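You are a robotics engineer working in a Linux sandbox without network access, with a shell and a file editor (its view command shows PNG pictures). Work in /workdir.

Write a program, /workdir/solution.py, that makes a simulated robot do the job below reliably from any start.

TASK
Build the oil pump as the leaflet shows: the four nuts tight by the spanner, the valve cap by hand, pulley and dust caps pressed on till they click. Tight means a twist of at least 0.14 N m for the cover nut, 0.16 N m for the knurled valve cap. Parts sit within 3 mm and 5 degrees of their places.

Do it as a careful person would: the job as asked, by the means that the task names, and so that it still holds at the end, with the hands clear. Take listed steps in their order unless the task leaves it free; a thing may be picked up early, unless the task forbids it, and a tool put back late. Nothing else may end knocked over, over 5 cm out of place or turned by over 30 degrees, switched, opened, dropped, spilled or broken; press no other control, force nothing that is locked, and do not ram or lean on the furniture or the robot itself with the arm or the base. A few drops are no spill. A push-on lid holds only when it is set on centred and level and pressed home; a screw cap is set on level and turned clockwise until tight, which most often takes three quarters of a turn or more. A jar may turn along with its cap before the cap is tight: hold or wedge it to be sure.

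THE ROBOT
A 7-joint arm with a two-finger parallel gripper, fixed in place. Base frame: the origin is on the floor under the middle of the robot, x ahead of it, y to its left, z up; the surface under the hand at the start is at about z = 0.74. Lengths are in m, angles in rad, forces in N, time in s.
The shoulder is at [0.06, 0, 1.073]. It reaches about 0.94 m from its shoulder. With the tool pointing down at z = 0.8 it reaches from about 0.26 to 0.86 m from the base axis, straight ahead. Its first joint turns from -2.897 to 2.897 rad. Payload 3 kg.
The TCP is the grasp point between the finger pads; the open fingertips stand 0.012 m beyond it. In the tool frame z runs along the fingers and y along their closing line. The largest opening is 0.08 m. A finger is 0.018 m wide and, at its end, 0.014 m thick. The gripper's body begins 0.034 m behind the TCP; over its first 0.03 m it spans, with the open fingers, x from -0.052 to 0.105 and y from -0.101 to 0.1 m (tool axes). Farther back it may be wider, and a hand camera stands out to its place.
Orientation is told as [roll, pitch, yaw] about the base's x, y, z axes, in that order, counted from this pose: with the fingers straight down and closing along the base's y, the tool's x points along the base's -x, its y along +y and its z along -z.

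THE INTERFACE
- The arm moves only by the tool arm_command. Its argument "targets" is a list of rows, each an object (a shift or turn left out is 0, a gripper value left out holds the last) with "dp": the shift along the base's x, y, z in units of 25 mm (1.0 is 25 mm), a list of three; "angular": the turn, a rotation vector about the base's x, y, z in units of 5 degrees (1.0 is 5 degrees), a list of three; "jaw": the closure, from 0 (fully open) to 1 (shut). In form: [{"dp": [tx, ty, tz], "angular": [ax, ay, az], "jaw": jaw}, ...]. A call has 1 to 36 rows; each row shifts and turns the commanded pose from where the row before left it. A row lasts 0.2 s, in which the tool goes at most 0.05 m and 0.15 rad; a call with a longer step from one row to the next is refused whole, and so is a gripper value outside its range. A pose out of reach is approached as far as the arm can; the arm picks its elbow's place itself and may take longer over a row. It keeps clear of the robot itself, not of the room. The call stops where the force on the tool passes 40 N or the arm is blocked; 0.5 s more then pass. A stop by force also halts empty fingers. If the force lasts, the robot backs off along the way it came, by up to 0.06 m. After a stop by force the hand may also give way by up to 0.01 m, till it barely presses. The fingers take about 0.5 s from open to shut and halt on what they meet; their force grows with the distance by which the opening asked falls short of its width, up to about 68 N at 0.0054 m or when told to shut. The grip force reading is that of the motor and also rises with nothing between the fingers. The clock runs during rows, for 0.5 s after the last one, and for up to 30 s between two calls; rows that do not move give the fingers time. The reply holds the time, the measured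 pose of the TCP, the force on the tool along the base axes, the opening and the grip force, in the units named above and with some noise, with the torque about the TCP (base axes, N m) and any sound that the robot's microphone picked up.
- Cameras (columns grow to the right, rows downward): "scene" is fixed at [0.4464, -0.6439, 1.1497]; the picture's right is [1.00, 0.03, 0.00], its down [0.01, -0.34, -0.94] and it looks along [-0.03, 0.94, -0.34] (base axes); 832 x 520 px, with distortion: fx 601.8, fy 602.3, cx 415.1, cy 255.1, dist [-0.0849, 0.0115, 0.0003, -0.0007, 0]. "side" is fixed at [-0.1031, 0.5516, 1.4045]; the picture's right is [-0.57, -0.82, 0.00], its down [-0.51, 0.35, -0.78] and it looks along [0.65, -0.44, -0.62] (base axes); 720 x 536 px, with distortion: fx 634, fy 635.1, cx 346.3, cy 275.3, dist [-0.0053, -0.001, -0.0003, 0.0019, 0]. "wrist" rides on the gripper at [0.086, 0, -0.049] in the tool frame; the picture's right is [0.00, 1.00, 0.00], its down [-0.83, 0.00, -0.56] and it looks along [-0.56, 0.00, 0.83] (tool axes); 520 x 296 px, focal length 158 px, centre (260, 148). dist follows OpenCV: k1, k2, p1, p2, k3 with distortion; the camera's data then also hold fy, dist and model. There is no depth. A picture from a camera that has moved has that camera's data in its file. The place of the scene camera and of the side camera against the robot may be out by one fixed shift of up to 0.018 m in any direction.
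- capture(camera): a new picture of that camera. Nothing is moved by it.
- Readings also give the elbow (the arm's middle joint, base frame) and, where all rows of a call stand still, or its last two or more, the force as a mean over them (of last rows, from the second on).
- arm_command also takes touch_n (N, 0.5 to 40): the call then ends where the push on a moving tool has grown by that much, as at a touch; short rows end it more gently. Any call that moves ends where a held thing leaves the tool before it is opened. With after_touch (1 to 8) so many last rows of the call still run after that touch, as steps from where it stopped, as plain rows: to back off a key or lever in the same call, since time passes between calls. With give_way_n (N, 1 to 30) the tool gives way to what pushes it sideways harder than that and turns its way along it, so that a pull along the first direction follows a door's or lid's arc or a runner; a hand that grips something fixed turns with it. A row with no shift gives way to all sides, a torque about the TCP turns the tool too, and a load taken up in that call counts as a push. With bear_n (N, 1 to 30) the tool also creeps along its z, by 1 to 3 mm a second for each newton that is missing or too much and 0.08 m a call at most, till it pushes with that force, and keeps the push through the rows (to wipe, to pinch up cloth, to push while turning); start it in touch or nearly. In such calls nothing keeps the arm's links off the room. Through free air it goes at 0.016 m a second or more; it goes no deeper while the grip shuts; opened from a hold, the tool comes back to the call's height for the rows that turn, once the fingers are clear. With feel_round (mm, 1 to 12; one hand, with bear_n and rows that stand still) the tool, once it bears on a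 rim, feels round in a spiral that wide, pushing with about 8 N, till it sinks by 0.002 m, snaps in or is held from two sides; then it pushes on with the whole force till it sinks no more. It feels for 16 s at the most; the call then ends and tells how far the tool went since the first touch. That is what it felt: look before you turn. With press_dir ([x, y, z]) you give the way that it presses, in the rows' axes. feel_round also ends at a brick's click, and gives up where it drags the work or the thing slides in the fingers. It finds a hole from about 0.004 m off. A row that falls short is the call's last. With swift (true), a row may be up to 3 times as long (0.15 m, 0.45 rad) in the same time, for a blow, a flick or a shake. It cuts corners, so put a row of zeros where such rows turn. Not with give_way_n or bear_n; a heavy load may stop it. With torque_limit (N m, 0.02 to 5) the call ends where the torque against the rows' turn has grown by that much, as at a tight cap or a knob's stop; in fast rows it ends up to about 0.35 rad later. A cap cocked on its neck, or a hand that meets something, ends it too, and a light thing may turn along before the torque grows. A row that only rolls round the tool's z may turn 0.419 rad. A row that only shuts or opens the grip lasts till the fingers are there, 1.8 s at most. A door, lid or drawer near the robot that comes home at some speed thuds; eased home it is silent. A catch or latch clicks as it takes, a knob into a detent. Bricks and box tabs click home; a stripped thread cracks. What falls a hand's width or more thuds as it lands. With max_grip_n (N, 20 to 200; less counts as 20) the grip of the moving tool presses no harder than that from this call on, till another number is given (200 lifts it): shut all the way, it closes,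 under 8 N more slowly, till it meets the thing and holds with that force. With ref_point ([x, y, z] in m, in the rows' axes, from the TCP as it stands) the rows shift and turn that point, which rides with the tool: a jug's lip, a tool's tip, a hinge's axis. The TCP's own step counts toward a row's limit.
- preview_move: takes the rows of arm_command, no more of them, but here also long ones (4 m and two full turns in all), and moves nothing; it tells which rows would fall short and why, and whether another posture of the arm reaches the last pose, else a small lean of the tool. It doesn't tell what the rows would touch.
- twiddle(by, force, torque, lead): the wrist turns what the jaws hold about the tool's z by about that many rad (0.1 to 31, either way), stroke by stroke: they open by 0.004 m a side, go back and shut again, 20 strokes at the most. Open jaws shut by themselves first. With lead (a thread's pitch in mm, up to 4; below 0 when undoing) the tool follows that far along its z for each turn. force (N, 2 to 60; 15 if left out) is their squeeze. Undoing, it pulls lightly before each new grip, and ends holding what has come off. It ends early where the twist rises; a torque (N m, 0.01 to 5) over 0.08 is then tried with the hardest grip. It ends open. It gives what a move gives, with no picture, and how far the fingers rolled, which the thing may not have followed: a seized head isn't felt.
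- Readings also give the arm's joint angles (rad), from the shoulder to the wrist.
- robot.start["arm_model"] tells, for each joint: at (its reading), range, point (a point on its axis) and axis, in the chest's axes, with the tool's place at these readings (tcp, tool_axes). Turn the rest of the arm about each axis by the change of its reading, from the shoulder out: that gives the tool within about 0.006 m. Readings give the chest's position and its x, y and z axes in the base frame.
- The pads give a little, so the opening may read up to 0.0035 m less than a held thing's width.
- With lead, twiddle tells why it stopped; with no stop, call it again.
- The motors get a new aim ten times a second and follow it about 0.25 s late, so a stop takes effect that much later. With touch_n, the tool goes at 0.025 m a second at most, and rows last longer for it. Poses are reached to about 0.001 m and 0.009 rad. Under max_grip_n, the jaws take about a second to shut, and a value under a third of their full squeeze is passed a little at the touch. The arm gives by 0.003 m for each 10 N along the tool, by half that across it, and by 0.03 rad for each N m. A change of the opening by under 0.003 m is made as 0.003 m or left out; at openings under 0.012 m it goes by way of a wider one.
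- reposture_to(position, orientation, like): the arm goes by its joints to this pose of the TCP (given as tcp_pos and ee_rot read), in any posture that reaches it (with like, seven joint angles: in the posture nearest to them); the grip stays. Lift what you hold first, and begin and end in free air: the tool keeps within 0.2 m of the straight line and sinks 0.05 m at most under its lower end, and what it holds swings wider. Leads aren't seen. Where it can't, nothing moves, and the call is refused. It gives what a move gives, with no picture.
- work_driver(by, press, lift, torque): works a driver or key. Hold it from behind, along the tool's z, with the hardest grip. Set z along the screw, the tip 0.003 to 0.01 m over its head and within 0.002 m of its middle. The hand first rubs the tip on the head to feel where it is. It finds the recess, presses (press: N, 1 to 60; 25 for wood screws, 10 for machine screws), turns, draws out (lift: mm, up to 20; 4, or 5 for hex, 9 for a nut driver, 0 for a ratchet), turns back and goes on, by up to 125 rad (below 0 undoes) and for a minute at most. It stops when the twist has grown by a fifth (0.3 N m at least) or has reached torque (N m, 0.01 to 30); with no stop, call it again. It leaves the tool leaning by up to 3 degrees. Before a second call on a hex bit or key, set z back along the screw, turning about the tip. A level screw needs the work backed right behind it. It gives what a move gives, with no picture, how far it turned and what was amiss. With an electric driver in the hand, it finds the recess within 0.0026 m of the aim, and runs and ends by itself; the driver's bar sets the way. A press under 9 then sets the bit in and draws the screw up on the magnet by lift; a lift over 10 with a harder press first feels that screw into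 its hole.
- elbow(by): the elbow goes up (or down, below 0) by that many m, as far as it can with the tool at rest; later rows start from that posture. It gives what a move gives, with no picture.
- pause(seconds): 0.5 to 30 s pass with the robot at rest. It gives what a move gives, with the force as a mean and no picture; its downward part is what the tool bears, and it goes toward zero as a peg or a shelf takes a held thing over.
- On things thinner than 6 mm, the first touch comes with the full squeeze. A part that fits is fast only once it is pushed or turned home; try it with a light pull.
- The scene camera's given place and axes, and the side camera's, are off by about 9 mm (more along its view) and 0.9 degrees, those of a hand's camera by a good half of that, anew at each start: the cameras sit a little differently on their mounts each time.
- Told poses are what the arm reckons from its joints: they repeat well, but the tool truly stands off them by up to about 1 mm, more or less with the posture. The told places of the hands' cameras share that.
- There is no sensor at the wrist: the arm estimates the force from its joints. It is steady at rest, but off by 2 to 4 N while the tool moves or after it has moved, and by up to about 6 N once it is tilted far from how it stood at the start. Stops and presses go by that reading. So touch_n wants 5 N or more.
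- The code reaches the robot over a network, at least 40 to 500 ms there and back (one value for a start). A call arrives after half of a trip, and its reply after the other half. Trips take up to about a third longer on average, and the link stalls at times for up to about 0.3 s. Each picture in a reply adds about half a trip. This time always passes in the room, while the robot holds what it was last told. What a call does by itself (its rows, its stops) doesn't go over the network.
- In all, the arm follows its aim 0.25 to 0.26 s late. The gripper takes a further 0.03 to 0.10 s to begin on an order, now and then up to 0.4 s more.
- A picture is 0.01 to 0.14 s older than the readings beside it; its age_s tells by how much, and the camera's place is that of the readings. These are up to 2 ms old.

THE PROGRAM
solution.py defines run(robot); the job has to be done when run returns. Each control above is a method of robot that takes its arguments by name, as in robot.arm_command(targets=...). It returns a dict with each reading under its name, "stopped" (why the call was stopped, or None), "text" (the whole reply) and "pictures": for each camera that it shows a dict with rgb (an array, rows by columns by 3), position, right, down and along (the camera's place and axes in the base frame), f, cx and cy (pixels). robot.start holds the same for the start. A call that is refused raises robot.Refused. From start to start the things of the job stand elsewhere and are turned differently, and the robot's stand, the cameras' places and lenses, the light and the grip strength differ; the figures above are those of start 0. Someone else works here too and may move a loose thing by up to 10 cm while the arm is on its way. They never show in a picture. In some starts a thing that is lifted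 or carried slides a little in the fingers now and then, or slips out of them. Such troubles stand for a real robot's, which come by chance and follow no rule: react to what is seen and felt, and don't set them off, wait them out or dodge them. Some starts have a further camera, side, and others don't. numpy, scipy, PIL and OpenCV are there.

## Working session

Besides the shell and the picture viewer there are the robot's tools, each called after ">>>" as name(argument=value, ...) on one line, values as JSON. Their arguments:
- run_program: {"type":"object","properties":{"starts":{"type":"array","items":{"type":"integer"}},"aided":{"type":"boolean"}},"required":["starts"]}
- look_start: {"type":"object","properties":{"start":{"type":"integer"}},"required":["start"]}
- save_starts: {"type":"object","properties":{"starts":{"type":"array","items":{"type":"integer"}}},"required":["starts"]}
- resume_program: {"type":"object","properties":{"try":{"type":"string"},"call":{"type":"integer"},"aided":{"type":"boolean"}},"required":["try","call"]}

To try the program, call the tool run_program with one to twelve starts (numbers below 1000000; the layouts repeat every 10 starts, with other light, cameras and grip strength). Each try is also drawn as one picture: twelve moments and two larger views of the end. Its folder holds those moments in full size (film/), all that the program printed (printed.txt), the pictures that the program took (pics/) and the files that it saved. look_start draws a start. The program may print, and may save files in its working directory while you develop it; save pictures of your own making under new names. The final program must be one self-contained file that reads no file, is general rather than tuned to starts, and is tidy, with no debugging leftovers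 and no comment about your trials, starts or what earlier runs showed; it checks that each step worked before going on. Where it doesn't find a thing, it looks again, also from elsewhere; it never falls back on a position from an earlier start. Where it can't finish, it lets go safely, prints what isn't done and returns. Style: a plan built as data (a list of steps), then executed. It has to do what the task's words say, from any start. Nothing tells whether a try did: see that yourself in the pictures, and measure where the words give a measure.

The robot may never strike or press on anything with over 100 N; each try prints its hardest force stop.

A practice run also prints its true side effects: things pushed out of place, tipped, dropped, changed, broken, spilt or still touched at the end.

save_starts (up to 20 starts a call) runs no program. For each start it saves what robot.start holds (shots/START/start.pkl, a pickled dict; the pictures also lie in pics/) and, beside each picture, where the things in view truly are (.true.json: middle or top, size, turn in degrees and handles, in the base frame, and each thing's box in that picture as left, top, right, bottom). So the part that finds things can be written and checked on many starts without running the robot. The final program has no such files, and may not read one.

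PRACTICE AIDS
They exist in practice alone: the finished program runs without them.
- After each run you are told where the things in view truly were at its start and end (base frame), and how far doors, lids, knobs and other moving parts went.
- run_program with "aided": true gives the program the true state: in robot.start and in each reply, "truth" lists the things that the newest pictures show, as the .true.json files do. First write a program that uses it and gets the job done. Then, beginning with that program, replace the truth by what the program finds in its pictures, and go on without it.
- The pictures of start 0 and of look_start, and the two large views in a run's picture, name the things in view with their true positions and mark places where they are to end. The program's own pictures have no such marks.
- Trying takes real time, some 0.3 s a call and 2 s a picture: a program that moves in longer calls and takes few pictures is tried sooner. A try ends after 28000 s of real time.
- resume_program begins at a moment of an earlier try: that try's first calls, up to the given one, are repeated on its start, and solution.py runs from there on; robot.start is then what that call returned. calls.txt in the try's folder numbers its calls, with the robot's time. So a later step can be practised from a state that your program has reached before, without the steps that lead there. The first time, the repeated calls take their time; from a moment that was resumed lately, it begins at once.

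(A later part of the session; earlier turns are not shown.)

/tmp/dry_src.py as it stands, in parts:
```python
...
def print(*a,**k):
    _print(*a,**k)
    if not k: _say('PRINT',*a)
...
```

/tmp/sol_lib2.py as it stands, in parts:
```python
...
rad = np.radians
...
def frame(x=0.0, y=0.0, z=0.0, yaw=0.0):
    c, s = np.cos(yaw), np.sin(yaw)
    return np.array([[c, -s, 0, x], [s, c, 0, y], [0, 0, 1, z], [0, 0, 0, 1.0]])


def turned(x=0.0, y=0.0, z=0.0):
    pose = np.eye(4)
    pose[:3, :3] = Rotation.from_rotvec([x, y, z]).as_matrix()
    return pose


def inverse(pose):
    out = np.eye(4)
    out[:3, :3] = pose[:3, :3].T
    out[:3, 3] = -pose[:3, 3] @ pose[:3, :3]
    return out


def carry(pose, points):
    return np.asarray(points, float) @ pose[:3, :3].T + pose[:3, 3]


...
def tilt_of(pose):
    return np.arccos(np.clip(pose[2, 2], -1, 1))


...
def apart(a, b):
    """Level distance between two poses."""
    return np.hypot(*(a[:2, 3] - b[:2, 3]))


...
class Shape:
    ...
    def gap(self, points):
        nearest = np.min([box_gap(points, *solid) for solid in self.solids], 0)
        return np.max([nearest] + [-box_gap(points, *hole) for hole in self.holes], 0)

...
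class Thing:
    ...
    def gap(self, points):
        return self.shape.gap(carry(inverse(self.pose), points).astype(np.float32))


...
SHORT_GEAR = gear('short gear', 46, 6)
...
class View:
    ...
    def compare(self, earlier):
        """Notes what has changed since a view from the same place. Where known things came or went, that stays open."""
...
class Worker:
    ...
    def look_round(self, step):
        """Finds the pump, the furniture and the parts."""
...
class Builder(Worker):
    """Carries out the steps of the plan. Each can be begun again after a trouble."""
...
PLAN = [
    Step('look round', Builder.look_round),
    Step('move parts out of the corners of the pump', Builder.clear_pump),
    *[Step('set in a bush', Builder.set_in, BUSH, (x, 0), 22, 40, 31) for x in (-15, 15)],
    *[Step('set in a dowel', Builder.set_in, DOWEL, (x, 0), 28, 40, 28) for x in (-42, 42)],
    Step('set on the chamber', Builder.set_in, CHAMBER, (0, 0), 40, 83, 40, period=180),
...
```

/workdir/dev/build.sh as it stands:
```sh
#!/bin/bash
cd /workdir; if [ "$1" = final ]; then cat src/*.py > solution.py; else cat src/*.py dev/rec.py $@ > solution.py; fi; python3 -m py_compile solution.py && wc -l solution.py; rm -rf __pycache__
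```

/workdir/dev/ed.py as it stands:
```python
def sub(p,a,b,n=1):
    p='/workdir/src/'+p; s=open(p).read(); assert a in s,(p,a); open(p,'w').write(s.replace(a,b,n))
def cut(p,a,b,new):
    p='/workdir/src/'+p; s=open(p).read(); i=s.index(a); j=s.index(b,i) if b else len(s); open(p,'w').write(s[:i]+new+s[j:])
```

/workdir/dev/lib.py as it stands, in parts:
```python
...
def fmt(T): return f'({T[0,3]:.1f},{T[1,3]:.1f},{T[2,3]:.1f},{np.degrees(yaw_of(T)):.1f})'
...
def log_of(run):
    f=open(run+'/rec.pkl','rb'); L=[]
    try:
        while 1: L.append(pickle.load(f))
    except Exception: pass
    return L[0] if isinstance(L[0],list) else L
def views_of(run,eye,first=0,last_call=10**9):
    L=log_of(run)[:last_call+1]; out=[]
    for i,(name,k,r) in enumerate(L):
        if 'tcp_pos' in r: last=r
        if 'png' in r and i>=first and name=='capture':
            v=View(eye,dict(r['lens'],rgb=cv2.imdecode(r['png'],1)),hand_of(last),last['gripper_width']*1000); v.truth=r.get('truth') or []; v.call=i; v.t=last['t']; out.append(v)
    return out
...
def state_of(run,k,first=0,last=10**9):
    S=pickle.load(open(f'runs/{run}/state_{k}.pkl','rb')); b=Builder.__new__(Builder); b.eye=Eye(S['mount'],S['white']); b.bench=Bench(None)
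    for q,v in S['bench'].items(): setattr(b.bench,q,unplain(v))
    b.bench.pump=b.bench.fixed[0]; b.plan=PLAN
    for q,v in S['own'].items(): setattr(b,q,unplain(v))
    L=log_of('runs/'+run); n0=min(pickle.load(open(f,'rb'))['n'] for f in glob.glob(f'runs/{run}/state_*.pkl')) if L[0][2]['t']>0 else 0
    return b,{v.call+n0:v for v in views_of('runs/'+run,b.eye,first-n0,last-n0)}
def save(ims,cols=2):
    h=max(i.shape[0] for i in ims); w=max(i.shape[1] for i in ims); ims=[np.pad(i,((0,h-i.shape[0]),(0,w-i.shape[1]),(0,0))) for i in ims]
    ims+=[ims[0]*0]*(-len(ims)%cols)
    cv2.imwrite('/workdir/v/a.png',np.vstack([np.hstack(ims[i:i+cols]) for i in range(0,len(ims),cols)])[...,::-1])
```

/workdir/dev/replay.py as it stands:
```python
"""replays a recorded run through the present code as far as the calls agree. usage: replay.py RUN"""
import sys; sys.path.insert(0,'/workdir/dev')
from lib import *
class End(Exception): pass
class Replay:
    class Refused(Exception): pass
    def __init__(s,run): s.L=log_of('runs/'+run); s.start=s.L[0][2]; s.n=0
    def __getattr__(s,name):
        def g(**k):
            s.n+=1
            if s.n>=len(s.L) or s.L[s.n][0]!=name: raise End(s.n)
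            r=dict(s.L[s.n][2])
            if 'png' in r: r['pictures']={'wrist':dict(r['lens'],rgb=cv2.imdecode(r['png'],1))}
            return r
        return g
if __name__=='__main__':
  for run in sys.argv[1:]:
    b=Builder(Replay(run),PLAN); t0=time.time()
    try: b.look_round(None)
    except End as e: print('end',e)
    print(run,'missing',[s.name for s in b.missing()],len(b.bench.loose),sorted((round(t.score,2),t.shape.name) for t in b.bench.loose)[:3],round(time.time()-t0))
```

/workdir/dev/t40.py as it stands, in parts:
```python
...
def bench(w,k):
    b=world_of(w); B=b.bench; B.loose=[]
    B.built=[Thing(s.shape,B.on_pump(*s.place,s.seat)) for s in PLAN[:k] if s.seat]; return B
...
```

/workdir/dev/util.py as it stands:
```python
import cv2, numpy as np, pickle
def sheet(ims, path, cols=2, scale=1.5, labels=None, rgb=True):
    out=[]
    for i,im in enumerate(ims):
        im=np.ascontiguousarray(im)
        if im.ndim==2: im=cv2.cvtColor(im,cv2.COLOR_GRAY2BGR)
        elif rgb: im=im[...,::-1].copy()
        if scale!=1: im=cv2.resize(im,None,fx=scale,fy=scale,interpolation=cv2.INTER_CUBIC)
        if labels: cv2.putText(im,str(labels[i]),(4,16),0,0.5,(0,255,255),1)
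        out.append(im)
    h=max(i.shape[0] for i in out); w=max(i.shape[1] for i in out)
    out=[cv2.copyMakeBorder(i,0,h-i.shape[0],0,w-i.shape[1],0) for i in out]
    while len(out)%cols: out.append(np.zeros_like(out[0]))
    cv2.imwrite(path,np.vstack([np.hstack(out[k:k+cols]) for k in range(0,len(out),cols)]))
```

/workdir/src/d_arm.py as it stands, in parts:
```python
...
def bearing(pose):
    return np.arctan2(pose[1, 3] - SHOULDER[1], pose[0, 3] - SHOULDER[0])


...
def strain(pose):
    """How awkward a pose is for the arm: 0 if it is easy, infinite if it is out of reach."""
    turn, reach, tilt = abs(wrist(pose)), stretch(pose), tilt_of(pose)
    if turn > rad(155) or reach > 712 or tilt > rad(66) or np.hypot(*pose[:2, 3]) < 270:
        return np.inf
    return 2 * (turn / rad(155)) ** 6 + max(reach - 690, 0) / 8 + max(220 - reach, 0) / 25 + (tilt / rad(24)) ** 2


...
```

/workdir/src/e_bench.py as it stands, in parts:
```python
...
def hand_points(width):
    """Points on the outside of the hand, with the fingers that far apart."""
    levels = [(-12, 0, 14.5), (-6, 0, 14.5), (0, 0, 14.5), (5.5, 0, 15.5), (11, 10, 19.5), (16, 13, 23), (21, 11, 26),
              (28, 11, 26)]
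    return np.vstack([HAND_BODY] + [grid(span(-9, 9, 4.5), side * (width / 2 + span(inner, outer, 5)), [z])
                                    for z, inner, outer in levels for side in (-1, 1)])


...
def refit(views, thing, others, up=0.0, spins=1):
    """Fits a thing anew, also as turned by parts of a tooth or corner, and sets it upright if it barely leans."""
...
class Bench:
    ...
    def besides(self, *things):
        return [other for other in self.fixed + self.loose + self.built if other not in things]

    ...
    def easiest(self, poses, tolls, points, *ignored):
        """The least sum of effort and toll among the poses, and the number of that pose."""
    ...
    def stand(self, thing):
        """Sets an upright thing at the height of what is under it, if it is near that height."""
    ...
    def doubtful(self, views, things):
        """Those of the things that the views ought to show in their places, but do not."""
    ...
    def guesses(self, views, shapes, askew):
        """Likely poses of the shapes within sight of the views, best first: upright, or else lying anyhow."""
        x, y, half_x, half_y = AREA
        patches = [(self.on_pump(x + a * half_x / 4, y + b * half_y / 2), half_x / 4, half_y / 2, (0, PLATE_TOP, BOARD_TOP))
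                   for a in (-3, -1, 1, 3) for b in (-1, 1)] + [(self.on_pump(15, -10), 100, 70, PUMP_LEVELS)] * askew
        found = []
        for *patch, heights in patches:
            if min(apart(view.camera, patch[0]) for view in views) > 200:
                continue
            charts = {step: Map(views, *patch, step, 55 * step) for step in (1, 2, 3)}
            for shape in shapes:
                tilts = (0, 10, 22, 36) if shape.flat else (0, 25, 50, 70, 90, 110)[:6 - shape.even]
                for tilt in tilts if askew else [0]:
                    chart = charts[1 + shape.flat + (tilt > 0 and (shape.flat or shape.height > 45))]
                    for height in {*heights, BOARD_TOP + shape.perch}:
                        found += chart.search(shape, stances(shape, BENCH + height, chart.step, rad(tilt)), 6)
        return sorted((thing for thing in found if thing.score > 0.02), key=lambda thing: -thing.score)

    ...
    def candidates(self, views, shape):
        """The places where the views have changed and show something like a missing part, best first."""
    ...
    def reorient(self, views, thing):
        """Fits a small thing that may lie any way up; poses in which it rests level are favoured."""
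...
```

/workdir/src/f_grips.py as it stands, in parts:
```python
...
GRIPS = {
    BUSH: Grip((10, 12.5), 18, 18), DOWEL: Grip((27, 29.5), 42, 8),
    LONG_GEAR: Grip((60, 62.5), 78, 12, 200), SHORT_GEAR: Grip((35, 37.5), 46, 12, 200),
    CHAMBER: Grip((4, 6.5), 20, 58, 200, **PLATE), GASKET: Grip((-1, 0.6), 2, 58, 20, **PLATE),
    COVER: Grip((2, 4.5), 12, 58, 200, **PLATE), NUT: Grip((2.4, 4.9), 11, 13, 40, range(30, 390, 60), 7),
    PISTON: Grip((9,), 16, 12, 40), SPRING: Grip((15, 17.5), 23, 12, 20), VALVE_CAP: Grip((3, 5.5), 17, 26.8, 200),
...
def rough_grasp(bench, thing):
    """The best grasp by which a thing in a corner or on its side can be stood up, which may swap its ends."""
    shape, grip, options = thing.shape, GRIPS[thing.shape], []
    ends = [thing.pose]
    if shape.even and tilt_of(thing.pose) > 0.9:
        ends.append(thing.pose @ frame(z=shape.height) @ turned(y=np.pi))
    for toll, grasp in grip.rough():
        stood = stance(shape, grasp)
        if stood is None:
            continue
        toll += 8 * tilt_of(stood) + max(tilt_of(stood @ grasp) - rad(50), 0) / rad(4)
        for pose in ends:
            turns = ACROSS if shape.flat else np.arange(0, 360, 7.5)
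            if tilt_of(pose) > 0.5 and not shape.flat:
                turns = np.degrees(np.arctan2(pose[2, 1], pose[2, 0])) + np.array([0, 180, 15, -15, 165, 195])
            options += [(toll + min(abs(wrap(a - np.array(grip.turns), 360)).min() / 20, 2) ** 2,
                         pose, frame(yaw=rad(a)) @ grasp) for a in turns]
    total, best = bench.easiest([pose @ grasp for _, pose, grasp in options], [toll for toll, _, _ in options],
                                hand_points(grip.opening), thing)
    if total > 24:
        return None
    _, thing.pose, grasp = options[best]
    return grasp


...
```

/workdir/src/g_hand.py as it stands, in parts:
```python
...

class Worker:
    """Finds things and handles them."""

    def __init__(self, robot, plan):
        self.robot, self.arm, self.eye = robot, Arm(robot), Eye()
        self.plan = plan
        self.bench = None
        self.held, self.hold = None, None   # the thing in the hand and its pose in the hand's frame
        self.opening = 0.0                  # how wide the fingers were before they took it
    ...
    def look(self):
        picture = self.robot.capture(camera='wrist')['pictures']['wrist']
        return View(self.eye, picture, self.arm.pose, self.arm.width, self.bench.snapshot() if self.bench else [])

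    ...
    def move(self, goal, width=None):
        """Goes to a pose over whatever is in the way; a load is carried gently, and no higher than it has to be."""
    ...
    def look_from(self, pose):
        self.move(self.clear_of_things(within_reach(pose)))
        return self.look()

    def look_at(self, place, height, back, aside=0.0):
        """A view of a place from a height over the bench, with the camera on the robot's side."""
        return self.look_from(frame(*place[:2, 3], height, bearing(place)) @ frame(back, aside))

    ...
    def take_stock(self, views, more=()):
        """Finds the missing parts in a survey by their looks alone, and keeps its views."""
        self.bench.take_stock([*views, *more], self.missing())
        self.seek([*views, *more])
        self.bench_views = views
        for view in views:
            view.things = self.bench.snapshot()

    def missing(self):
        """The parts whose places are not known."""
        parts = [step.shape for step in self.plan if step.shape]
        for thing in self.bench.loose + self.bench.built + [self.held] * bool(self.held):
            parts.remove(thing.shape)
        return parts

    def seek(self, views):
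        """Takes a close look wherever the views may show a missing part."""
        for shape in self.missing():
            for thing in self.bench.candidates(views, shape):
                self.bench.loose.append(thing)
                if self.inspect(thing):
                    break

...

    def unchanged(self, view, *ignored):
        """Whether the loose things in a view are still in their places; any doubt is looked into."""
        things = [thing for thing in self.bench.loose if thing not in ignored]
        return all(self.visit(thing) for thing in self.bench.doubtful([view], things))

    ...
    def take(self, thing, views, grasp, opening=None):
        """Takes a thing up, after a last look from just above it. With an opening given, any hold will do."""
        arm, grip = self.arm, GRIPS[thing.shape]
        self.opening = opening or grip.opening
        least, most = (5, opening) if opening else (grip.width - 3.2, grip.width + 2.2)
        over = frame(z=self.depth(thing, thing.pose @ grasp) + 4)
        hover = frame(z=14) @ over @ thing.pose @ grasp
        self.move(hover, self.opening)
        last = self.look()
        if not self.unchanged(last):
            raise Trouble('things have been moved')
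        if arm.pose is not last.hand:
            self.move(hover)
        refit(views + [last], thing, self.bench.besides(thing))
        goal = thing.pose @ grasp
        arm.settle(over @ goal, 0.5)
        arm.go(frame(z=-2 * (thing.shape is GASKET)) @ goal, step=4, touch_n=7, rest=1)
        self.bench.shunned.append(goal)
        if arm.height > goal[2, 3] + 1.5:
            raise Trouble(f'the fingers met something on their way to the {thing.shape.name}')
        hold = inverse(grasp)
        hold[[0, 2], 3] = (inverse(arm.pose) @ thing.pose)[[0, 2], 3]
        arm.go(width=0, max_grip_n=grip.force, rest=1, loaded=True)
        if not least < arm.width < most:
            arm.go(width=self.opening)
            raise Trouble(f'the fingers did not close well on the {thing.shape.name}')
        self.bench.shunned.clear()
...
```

```bash
cd /workdir && cat > dev/t44.py <<'E'
from lib import *
def pics(run,calls,crop=None):
    L=log_of('runs/'+run); out=[]
    for c in calls:
        while 'png' not in L[c][2]: c-=1
        im=cv2.imdecode(L[c][2]['png'],1)
        if crop: im=cv2.resize(im[crop[1]:crop[3],crop[0]:crop[2]],None,fx=crop[4],fy=crop[4],interpolation=cv2.INTER_CUBIC)
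        out.append(im)
    return out
if __name__=='__main__':
    ims=[]
    for a in sys.argv[1:]:
        run,cs=a.split(':'); ims+=pics(run,[int(c) for c in cs.split(',')],(130,20,390,240,2))
    save(ims,3)
E
python3 dev/t44.py 050_start700:90,93,416,418 050_start702:509,499
```

```text
(no output)
```

View /workdir/v/a.png

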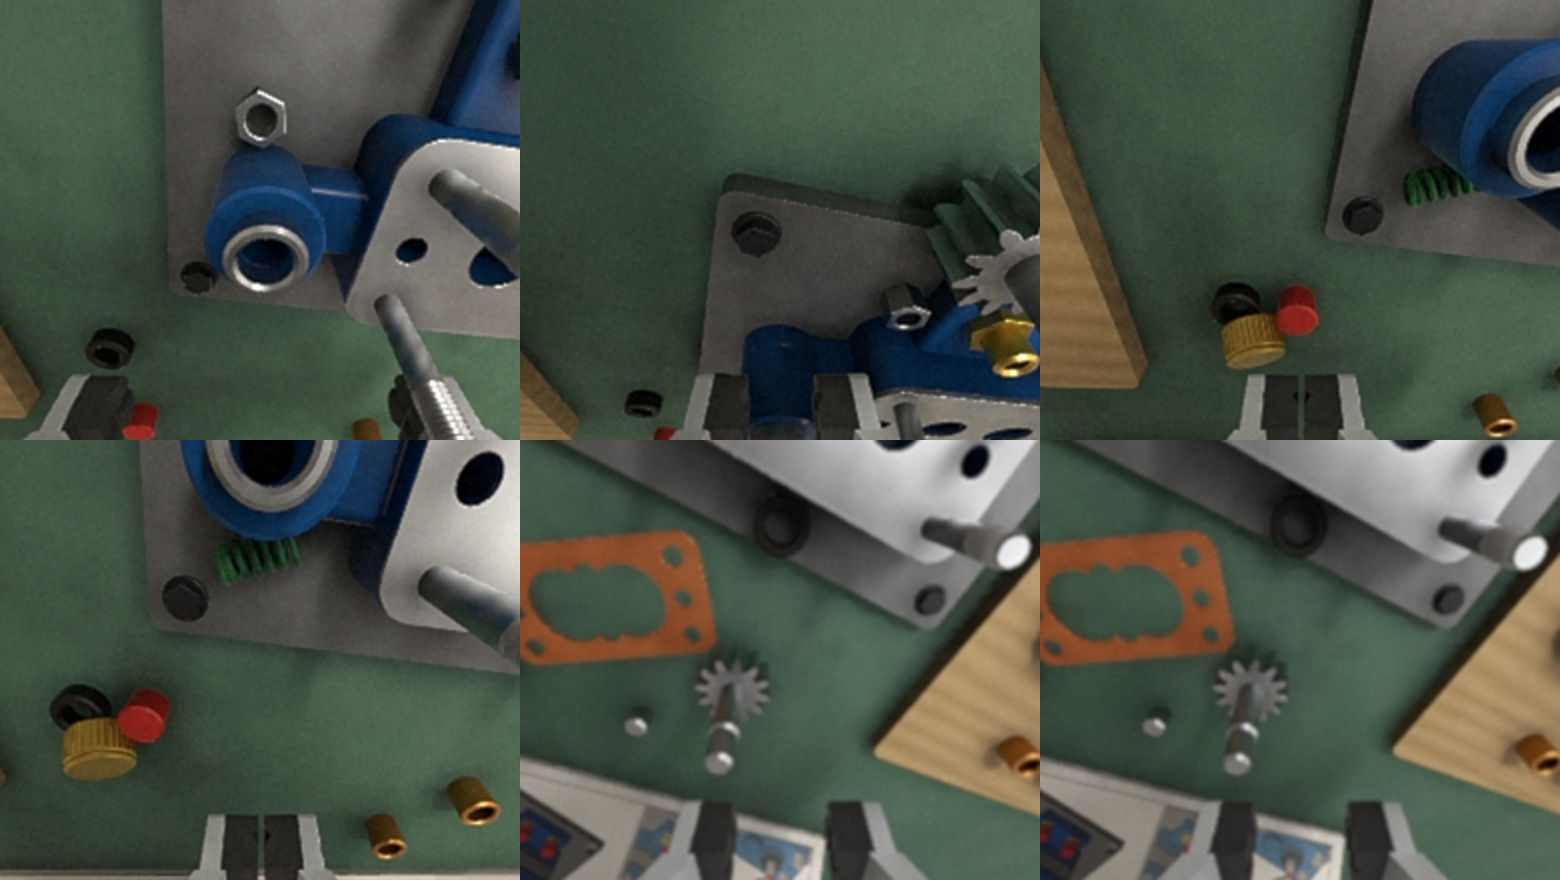

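```bash
cd /workdir && python3 - <<'E'
import sys; sys.path.insert(0,'dev')
from ed import *
sub('d_arm.py','''    return 2 * (turn / rad(155)) ** 6 + max(reach - 690, 0) / 8 + max(220 - reach, 0) / 25 + (tilt / rad(24)) ** 2
''','''    outward = -np.degrees(np.arcsin(pose[:2, 2] @ [np.cos(bearing(pose)), np.sin(bearing(pose))]))
    return (2 * (turn / rad(155)) ** 6 + max(reach - 690, 0) / 8 + max(220 - reach, 0) / 25 + (tilt / rad(24)) ** 2
            + max(outward - max(reach / 5 - 27, 25), 0) / 3)
''')
sub('f_grips.py','''        if stood is None:
            continue
''','''        if stood is None or shape.gap(carry(grasp, points)).min() < 1:
            continue
''')
sub('f_grips.py','''    shape, grip, options = thing.shape, GRIPS[thing.shape], []
    ends = [thing.pose]
''','''    shape, grip, options = thing.shape, GRIPS[thing.shape], []
    points, ends = hand_points(grip.opening), [thing.pose]
''')
sub('f_grips.py','''    total, best = bench.easiest([pose @ grasp for _, pose, grasp in options], [toll for toll, _, _ in options],
                                hand_points(grip.opening), thing)
''','''    total, best = bench.easiest([pose @ grasp for _, pose, grasp in options], [toll for toll, _, _ in options], points, thing)
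''')
sub('e_bench.py','(0, 10, 22, 36) if shape.flat','(0, 10, 22, 36, 52) if shape.flat')
cut('g_hand.py','    def seek(self, views):','    def unchanged(','''    def seek(self, views, least):
        """Takes a close look wherever the views may show a missing part, and accepts the best match if it will do."""
        for shape in self.missing():
            things = self.bench.candidates(views, shape)
            for count, thing in enumerate(things, 1):
                self.inspect(thing)
                if thing.score > SURE:
                    break
            best = max(things[:count], key=lambda thing: thing.score) if things else None
            if best and best.score > least:
                self.bench.loose.append(best)

    def search(self, place=None):
        """Looks for what has changed round a place, or all over the bench; tells whether every part is found."""
        earlier = self.pump_views + self.bench_views
        if place is not None:
            nearest = sorted(earlier, key=lambda view: apart(view.hand @ frame(-50), place))[:9]
            earlier = [view for view in earlier if view in nearest]
        views = [self.look_from(view.hand).compare(view) for view in earlier]
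        for thing in self.bench.doubtful(views, self.bench.loose):
            self.confirm(thing)
        self.seek(views, LIKELY if place is None else SURE)
        return not self.missing()

    def inspect(self, thing):
        """Fits a thing to fresh close views and returns them."""
        height, place = thing.top + max(45, 2 * thing.shape.radius - 50), frame(*thing.middle)
        spots = [(50, 45), (50, -45), (70, 0)] if thing.askew else [(70, 0)]
        views = [self.look_at(place, height, *spot) for spot in spots]
        if thing.askew and not thing.shape.flat:
            self.bench.reorient(views, thing)
        else:
            refit(views, thing, self.bench.besides(thing), spins=4)
        self.bench.stand(thing)
        return views

    def confirm(self, thing):
        """Fresh views of a loose thing; none if it has left its place, and then it counts as missing."""
        least = np.clip(0.7 * thing.score, LIKELY, SURE - 0.1 * thing.askew)
        views = self.inspect(thing)
        if thing.score > least:
            return views
        self.bench.loose.remove(thing)
        return []

    def visit(self, thing):
        """Fresh views of a loose thing; none, after a search for it, if it has left its place."""
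        views = self.confirm(thing)
        if not views:
            print(f'the {thing.shape.name} has left its place')
            self.search(thing.pose) or self.search()
        return views

''')
sub('g_hand.py','self.seek([*views, *more])','self.seek([*views, *more], LIKELY)')
sub('g_hand.py','class Worker:','''SURE, LIKELY = 0.55, 0.3        # how well a thing has to match: at once, or when nothing matches better


class Worker:''')
sub('g_hand.py','''        self.move(hover, self.opening)
        last = self.look()
''','''        self.bench.shunned.append(thing.pose @ grasp)
        self.move(hover, self.opening)
        last = self.look()
''')
sub('g_hand.py','''        self.bench.shunned.append(goal)
''','')
E
cat > dev/t45.py <<'E'
from lib import *
run='050_start703'
b,V=state_of(run,0) if os.path.exists(f'runs/{run}/state_0.pkl') else (None,None)
E
ls runs/050_start703
```

```text
calls.txt
dbg.txt
film
film.png
pics
printed.txt
rec.pkl
solution.py
```

```bash
cd /workdir && cat > dev/t45.py <<'E'
from replay import *
run='050_start703'
b=Builder(Replay(run),PLAN); b.look_round(None)
V={v.call:v for v in views_of('runs/'+run,b.eye,285,340)}
print(sorted(V))
I=inverse(b.bench.pump.pose)
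g=next(t for t in b.bench.loose if t.shape is SHORT_GEAR)
def P(x,y,z,yaw,rx,ry): return b.bench.pump.pose@frame(x,y,z,rad(yaw))@turned(rad(rx),rad(ry))
b.bench.loose=[t for t in b.bench.loose if t is not g]
for calls,p in (((293,295,297),P(-0.4,-88.7,16.2,-74,23.8,86.8)),((317,319,321),P(-23.6,-93.3,17.3,-19.8,-2.2,69.5)),((323,325,327),P(23.3,-106,13.9,-164.8,1.6,77.4))):
    t=Thing(SHORT_GEAR,p,askew=True)
    for k in range(3):
        b.bench.reorient([V[c] for c in calls],t); print(k,fmt(I@t.pose),carry(I,t.middle),np.degrees(tilt_of(t.pose)).round(),round(t.score,2))
print([ (carry(I,np.array(u['centre'])*1000),u['tilt']) for u in V[297].truth if 'short' in u['name']])
E
python3 dev/t45.py
```

```text
[285, 287, 289, 291, 293, 295, 297, 299, 301, 303, 305, 307, 309, 311, 313, 315, 317, 319, 321, 323, 325, 327, 329, 331, 333, 335, 337, 339]
0 (24.3,-108.1,17.0,-159.0) [   1.38 -110.57   16.98] 90.0 0.35
1 (25.5,-106.4,17.2,-170.5) [   2.84 -110.01   18.12] 88.0 0.52
2 (25.9,-106.6,17.0,-156.7) [   3.15 -109.91   16.98] 90.0 0.43
0 (18.8,-92.9,21.2,-152.3) [ -3.52 -98.34  22.67] 86.0 0.37
1 (-11.1,-88.1,2.7,-53.6) [ -3.57 -98.27  21.85] 33.0 0.35
2 (-11.3,-88.1,2.5,-53.2) [ -3.62 -98.3   21.66] 34.0 0.36
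0 (25.9,-106.4,17.0,-156.2) [   3.2  -109.93   16.98] 90.0 0.4
1 (25.9,-106.3,17.0,-156.1) [   3.22 -109.9    16.98] 90.0 0.38
2 (26.0,-106.3,17.0,-156.1) [   3.23 -109.89   16.98] 90.0 0.39
[(array([  -1.99, -106.04,   17.  ]), 90)]
```

```bash
cd /workdir && python3 - <<'E'
import sys; sys.path.insert(0,'dev')
from ed import *
sub('g_hand.py','''            self.bench.reorient(views, thing)
        else:''','''            self.bench.reorient(views, thing)
            if thing.score < SURE:
                self.bench.reorient(views, thing)
        else:''')
sub('g_hand.py','''            things = self.bench.candidates(views, shape)
            for count, thing in enumerate(things, 1):
                self.inspect(thing)
                if thing.score > SURE:
                    break
            best = max(things[:count], key=lambda thing: thing.score) if things else None
            if best and best.score > least:
                self.bench.loose.append(best)
''','''            seen = []
            for thing in self.bench.candidates(views, shape):
                self.inspect(thing)
                seen += [thing] * (thing.score > least)
                if thing.score > SURE:
                    break
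            self.bench.loose += sorted(seen, key=lambda thing: thing.score)[-1:]
''')
sub('g_hand.py','seen += [thing] * (thing.score > least)','''if thing.score > least:
                    seen.append(thing)''')
E
python3 dev/dry.py 10 2>&1 | tail -3; python3 dev/dry.py 11 3 2>&1 | tail -3;  python3 dev/dry.py 17 4 2>&1 | tail -3; dev/build.sh dev/inject.py
```

```text
the pump is built
world 10 time 1471 calls 1059 cpu 5
press on a dust cap: the part has slipped out of the fingers
the pump is built
world 11 time 3244 calls 2522 cpu 61
press on a dust cap: the part has slipped out of the fingers
the pump is built
world 17 time 3376 calls 2619 cpu 64
2019 solution.py
```

```bash
cd /workdir && dev/build.sh && cp -r src dev/old/src_051 && free -m | head -2
```

```text
1986 solution.py
               total        used        free      shared  buff/cache   available
Mem:            3984         366        3388          13         477        3618
```

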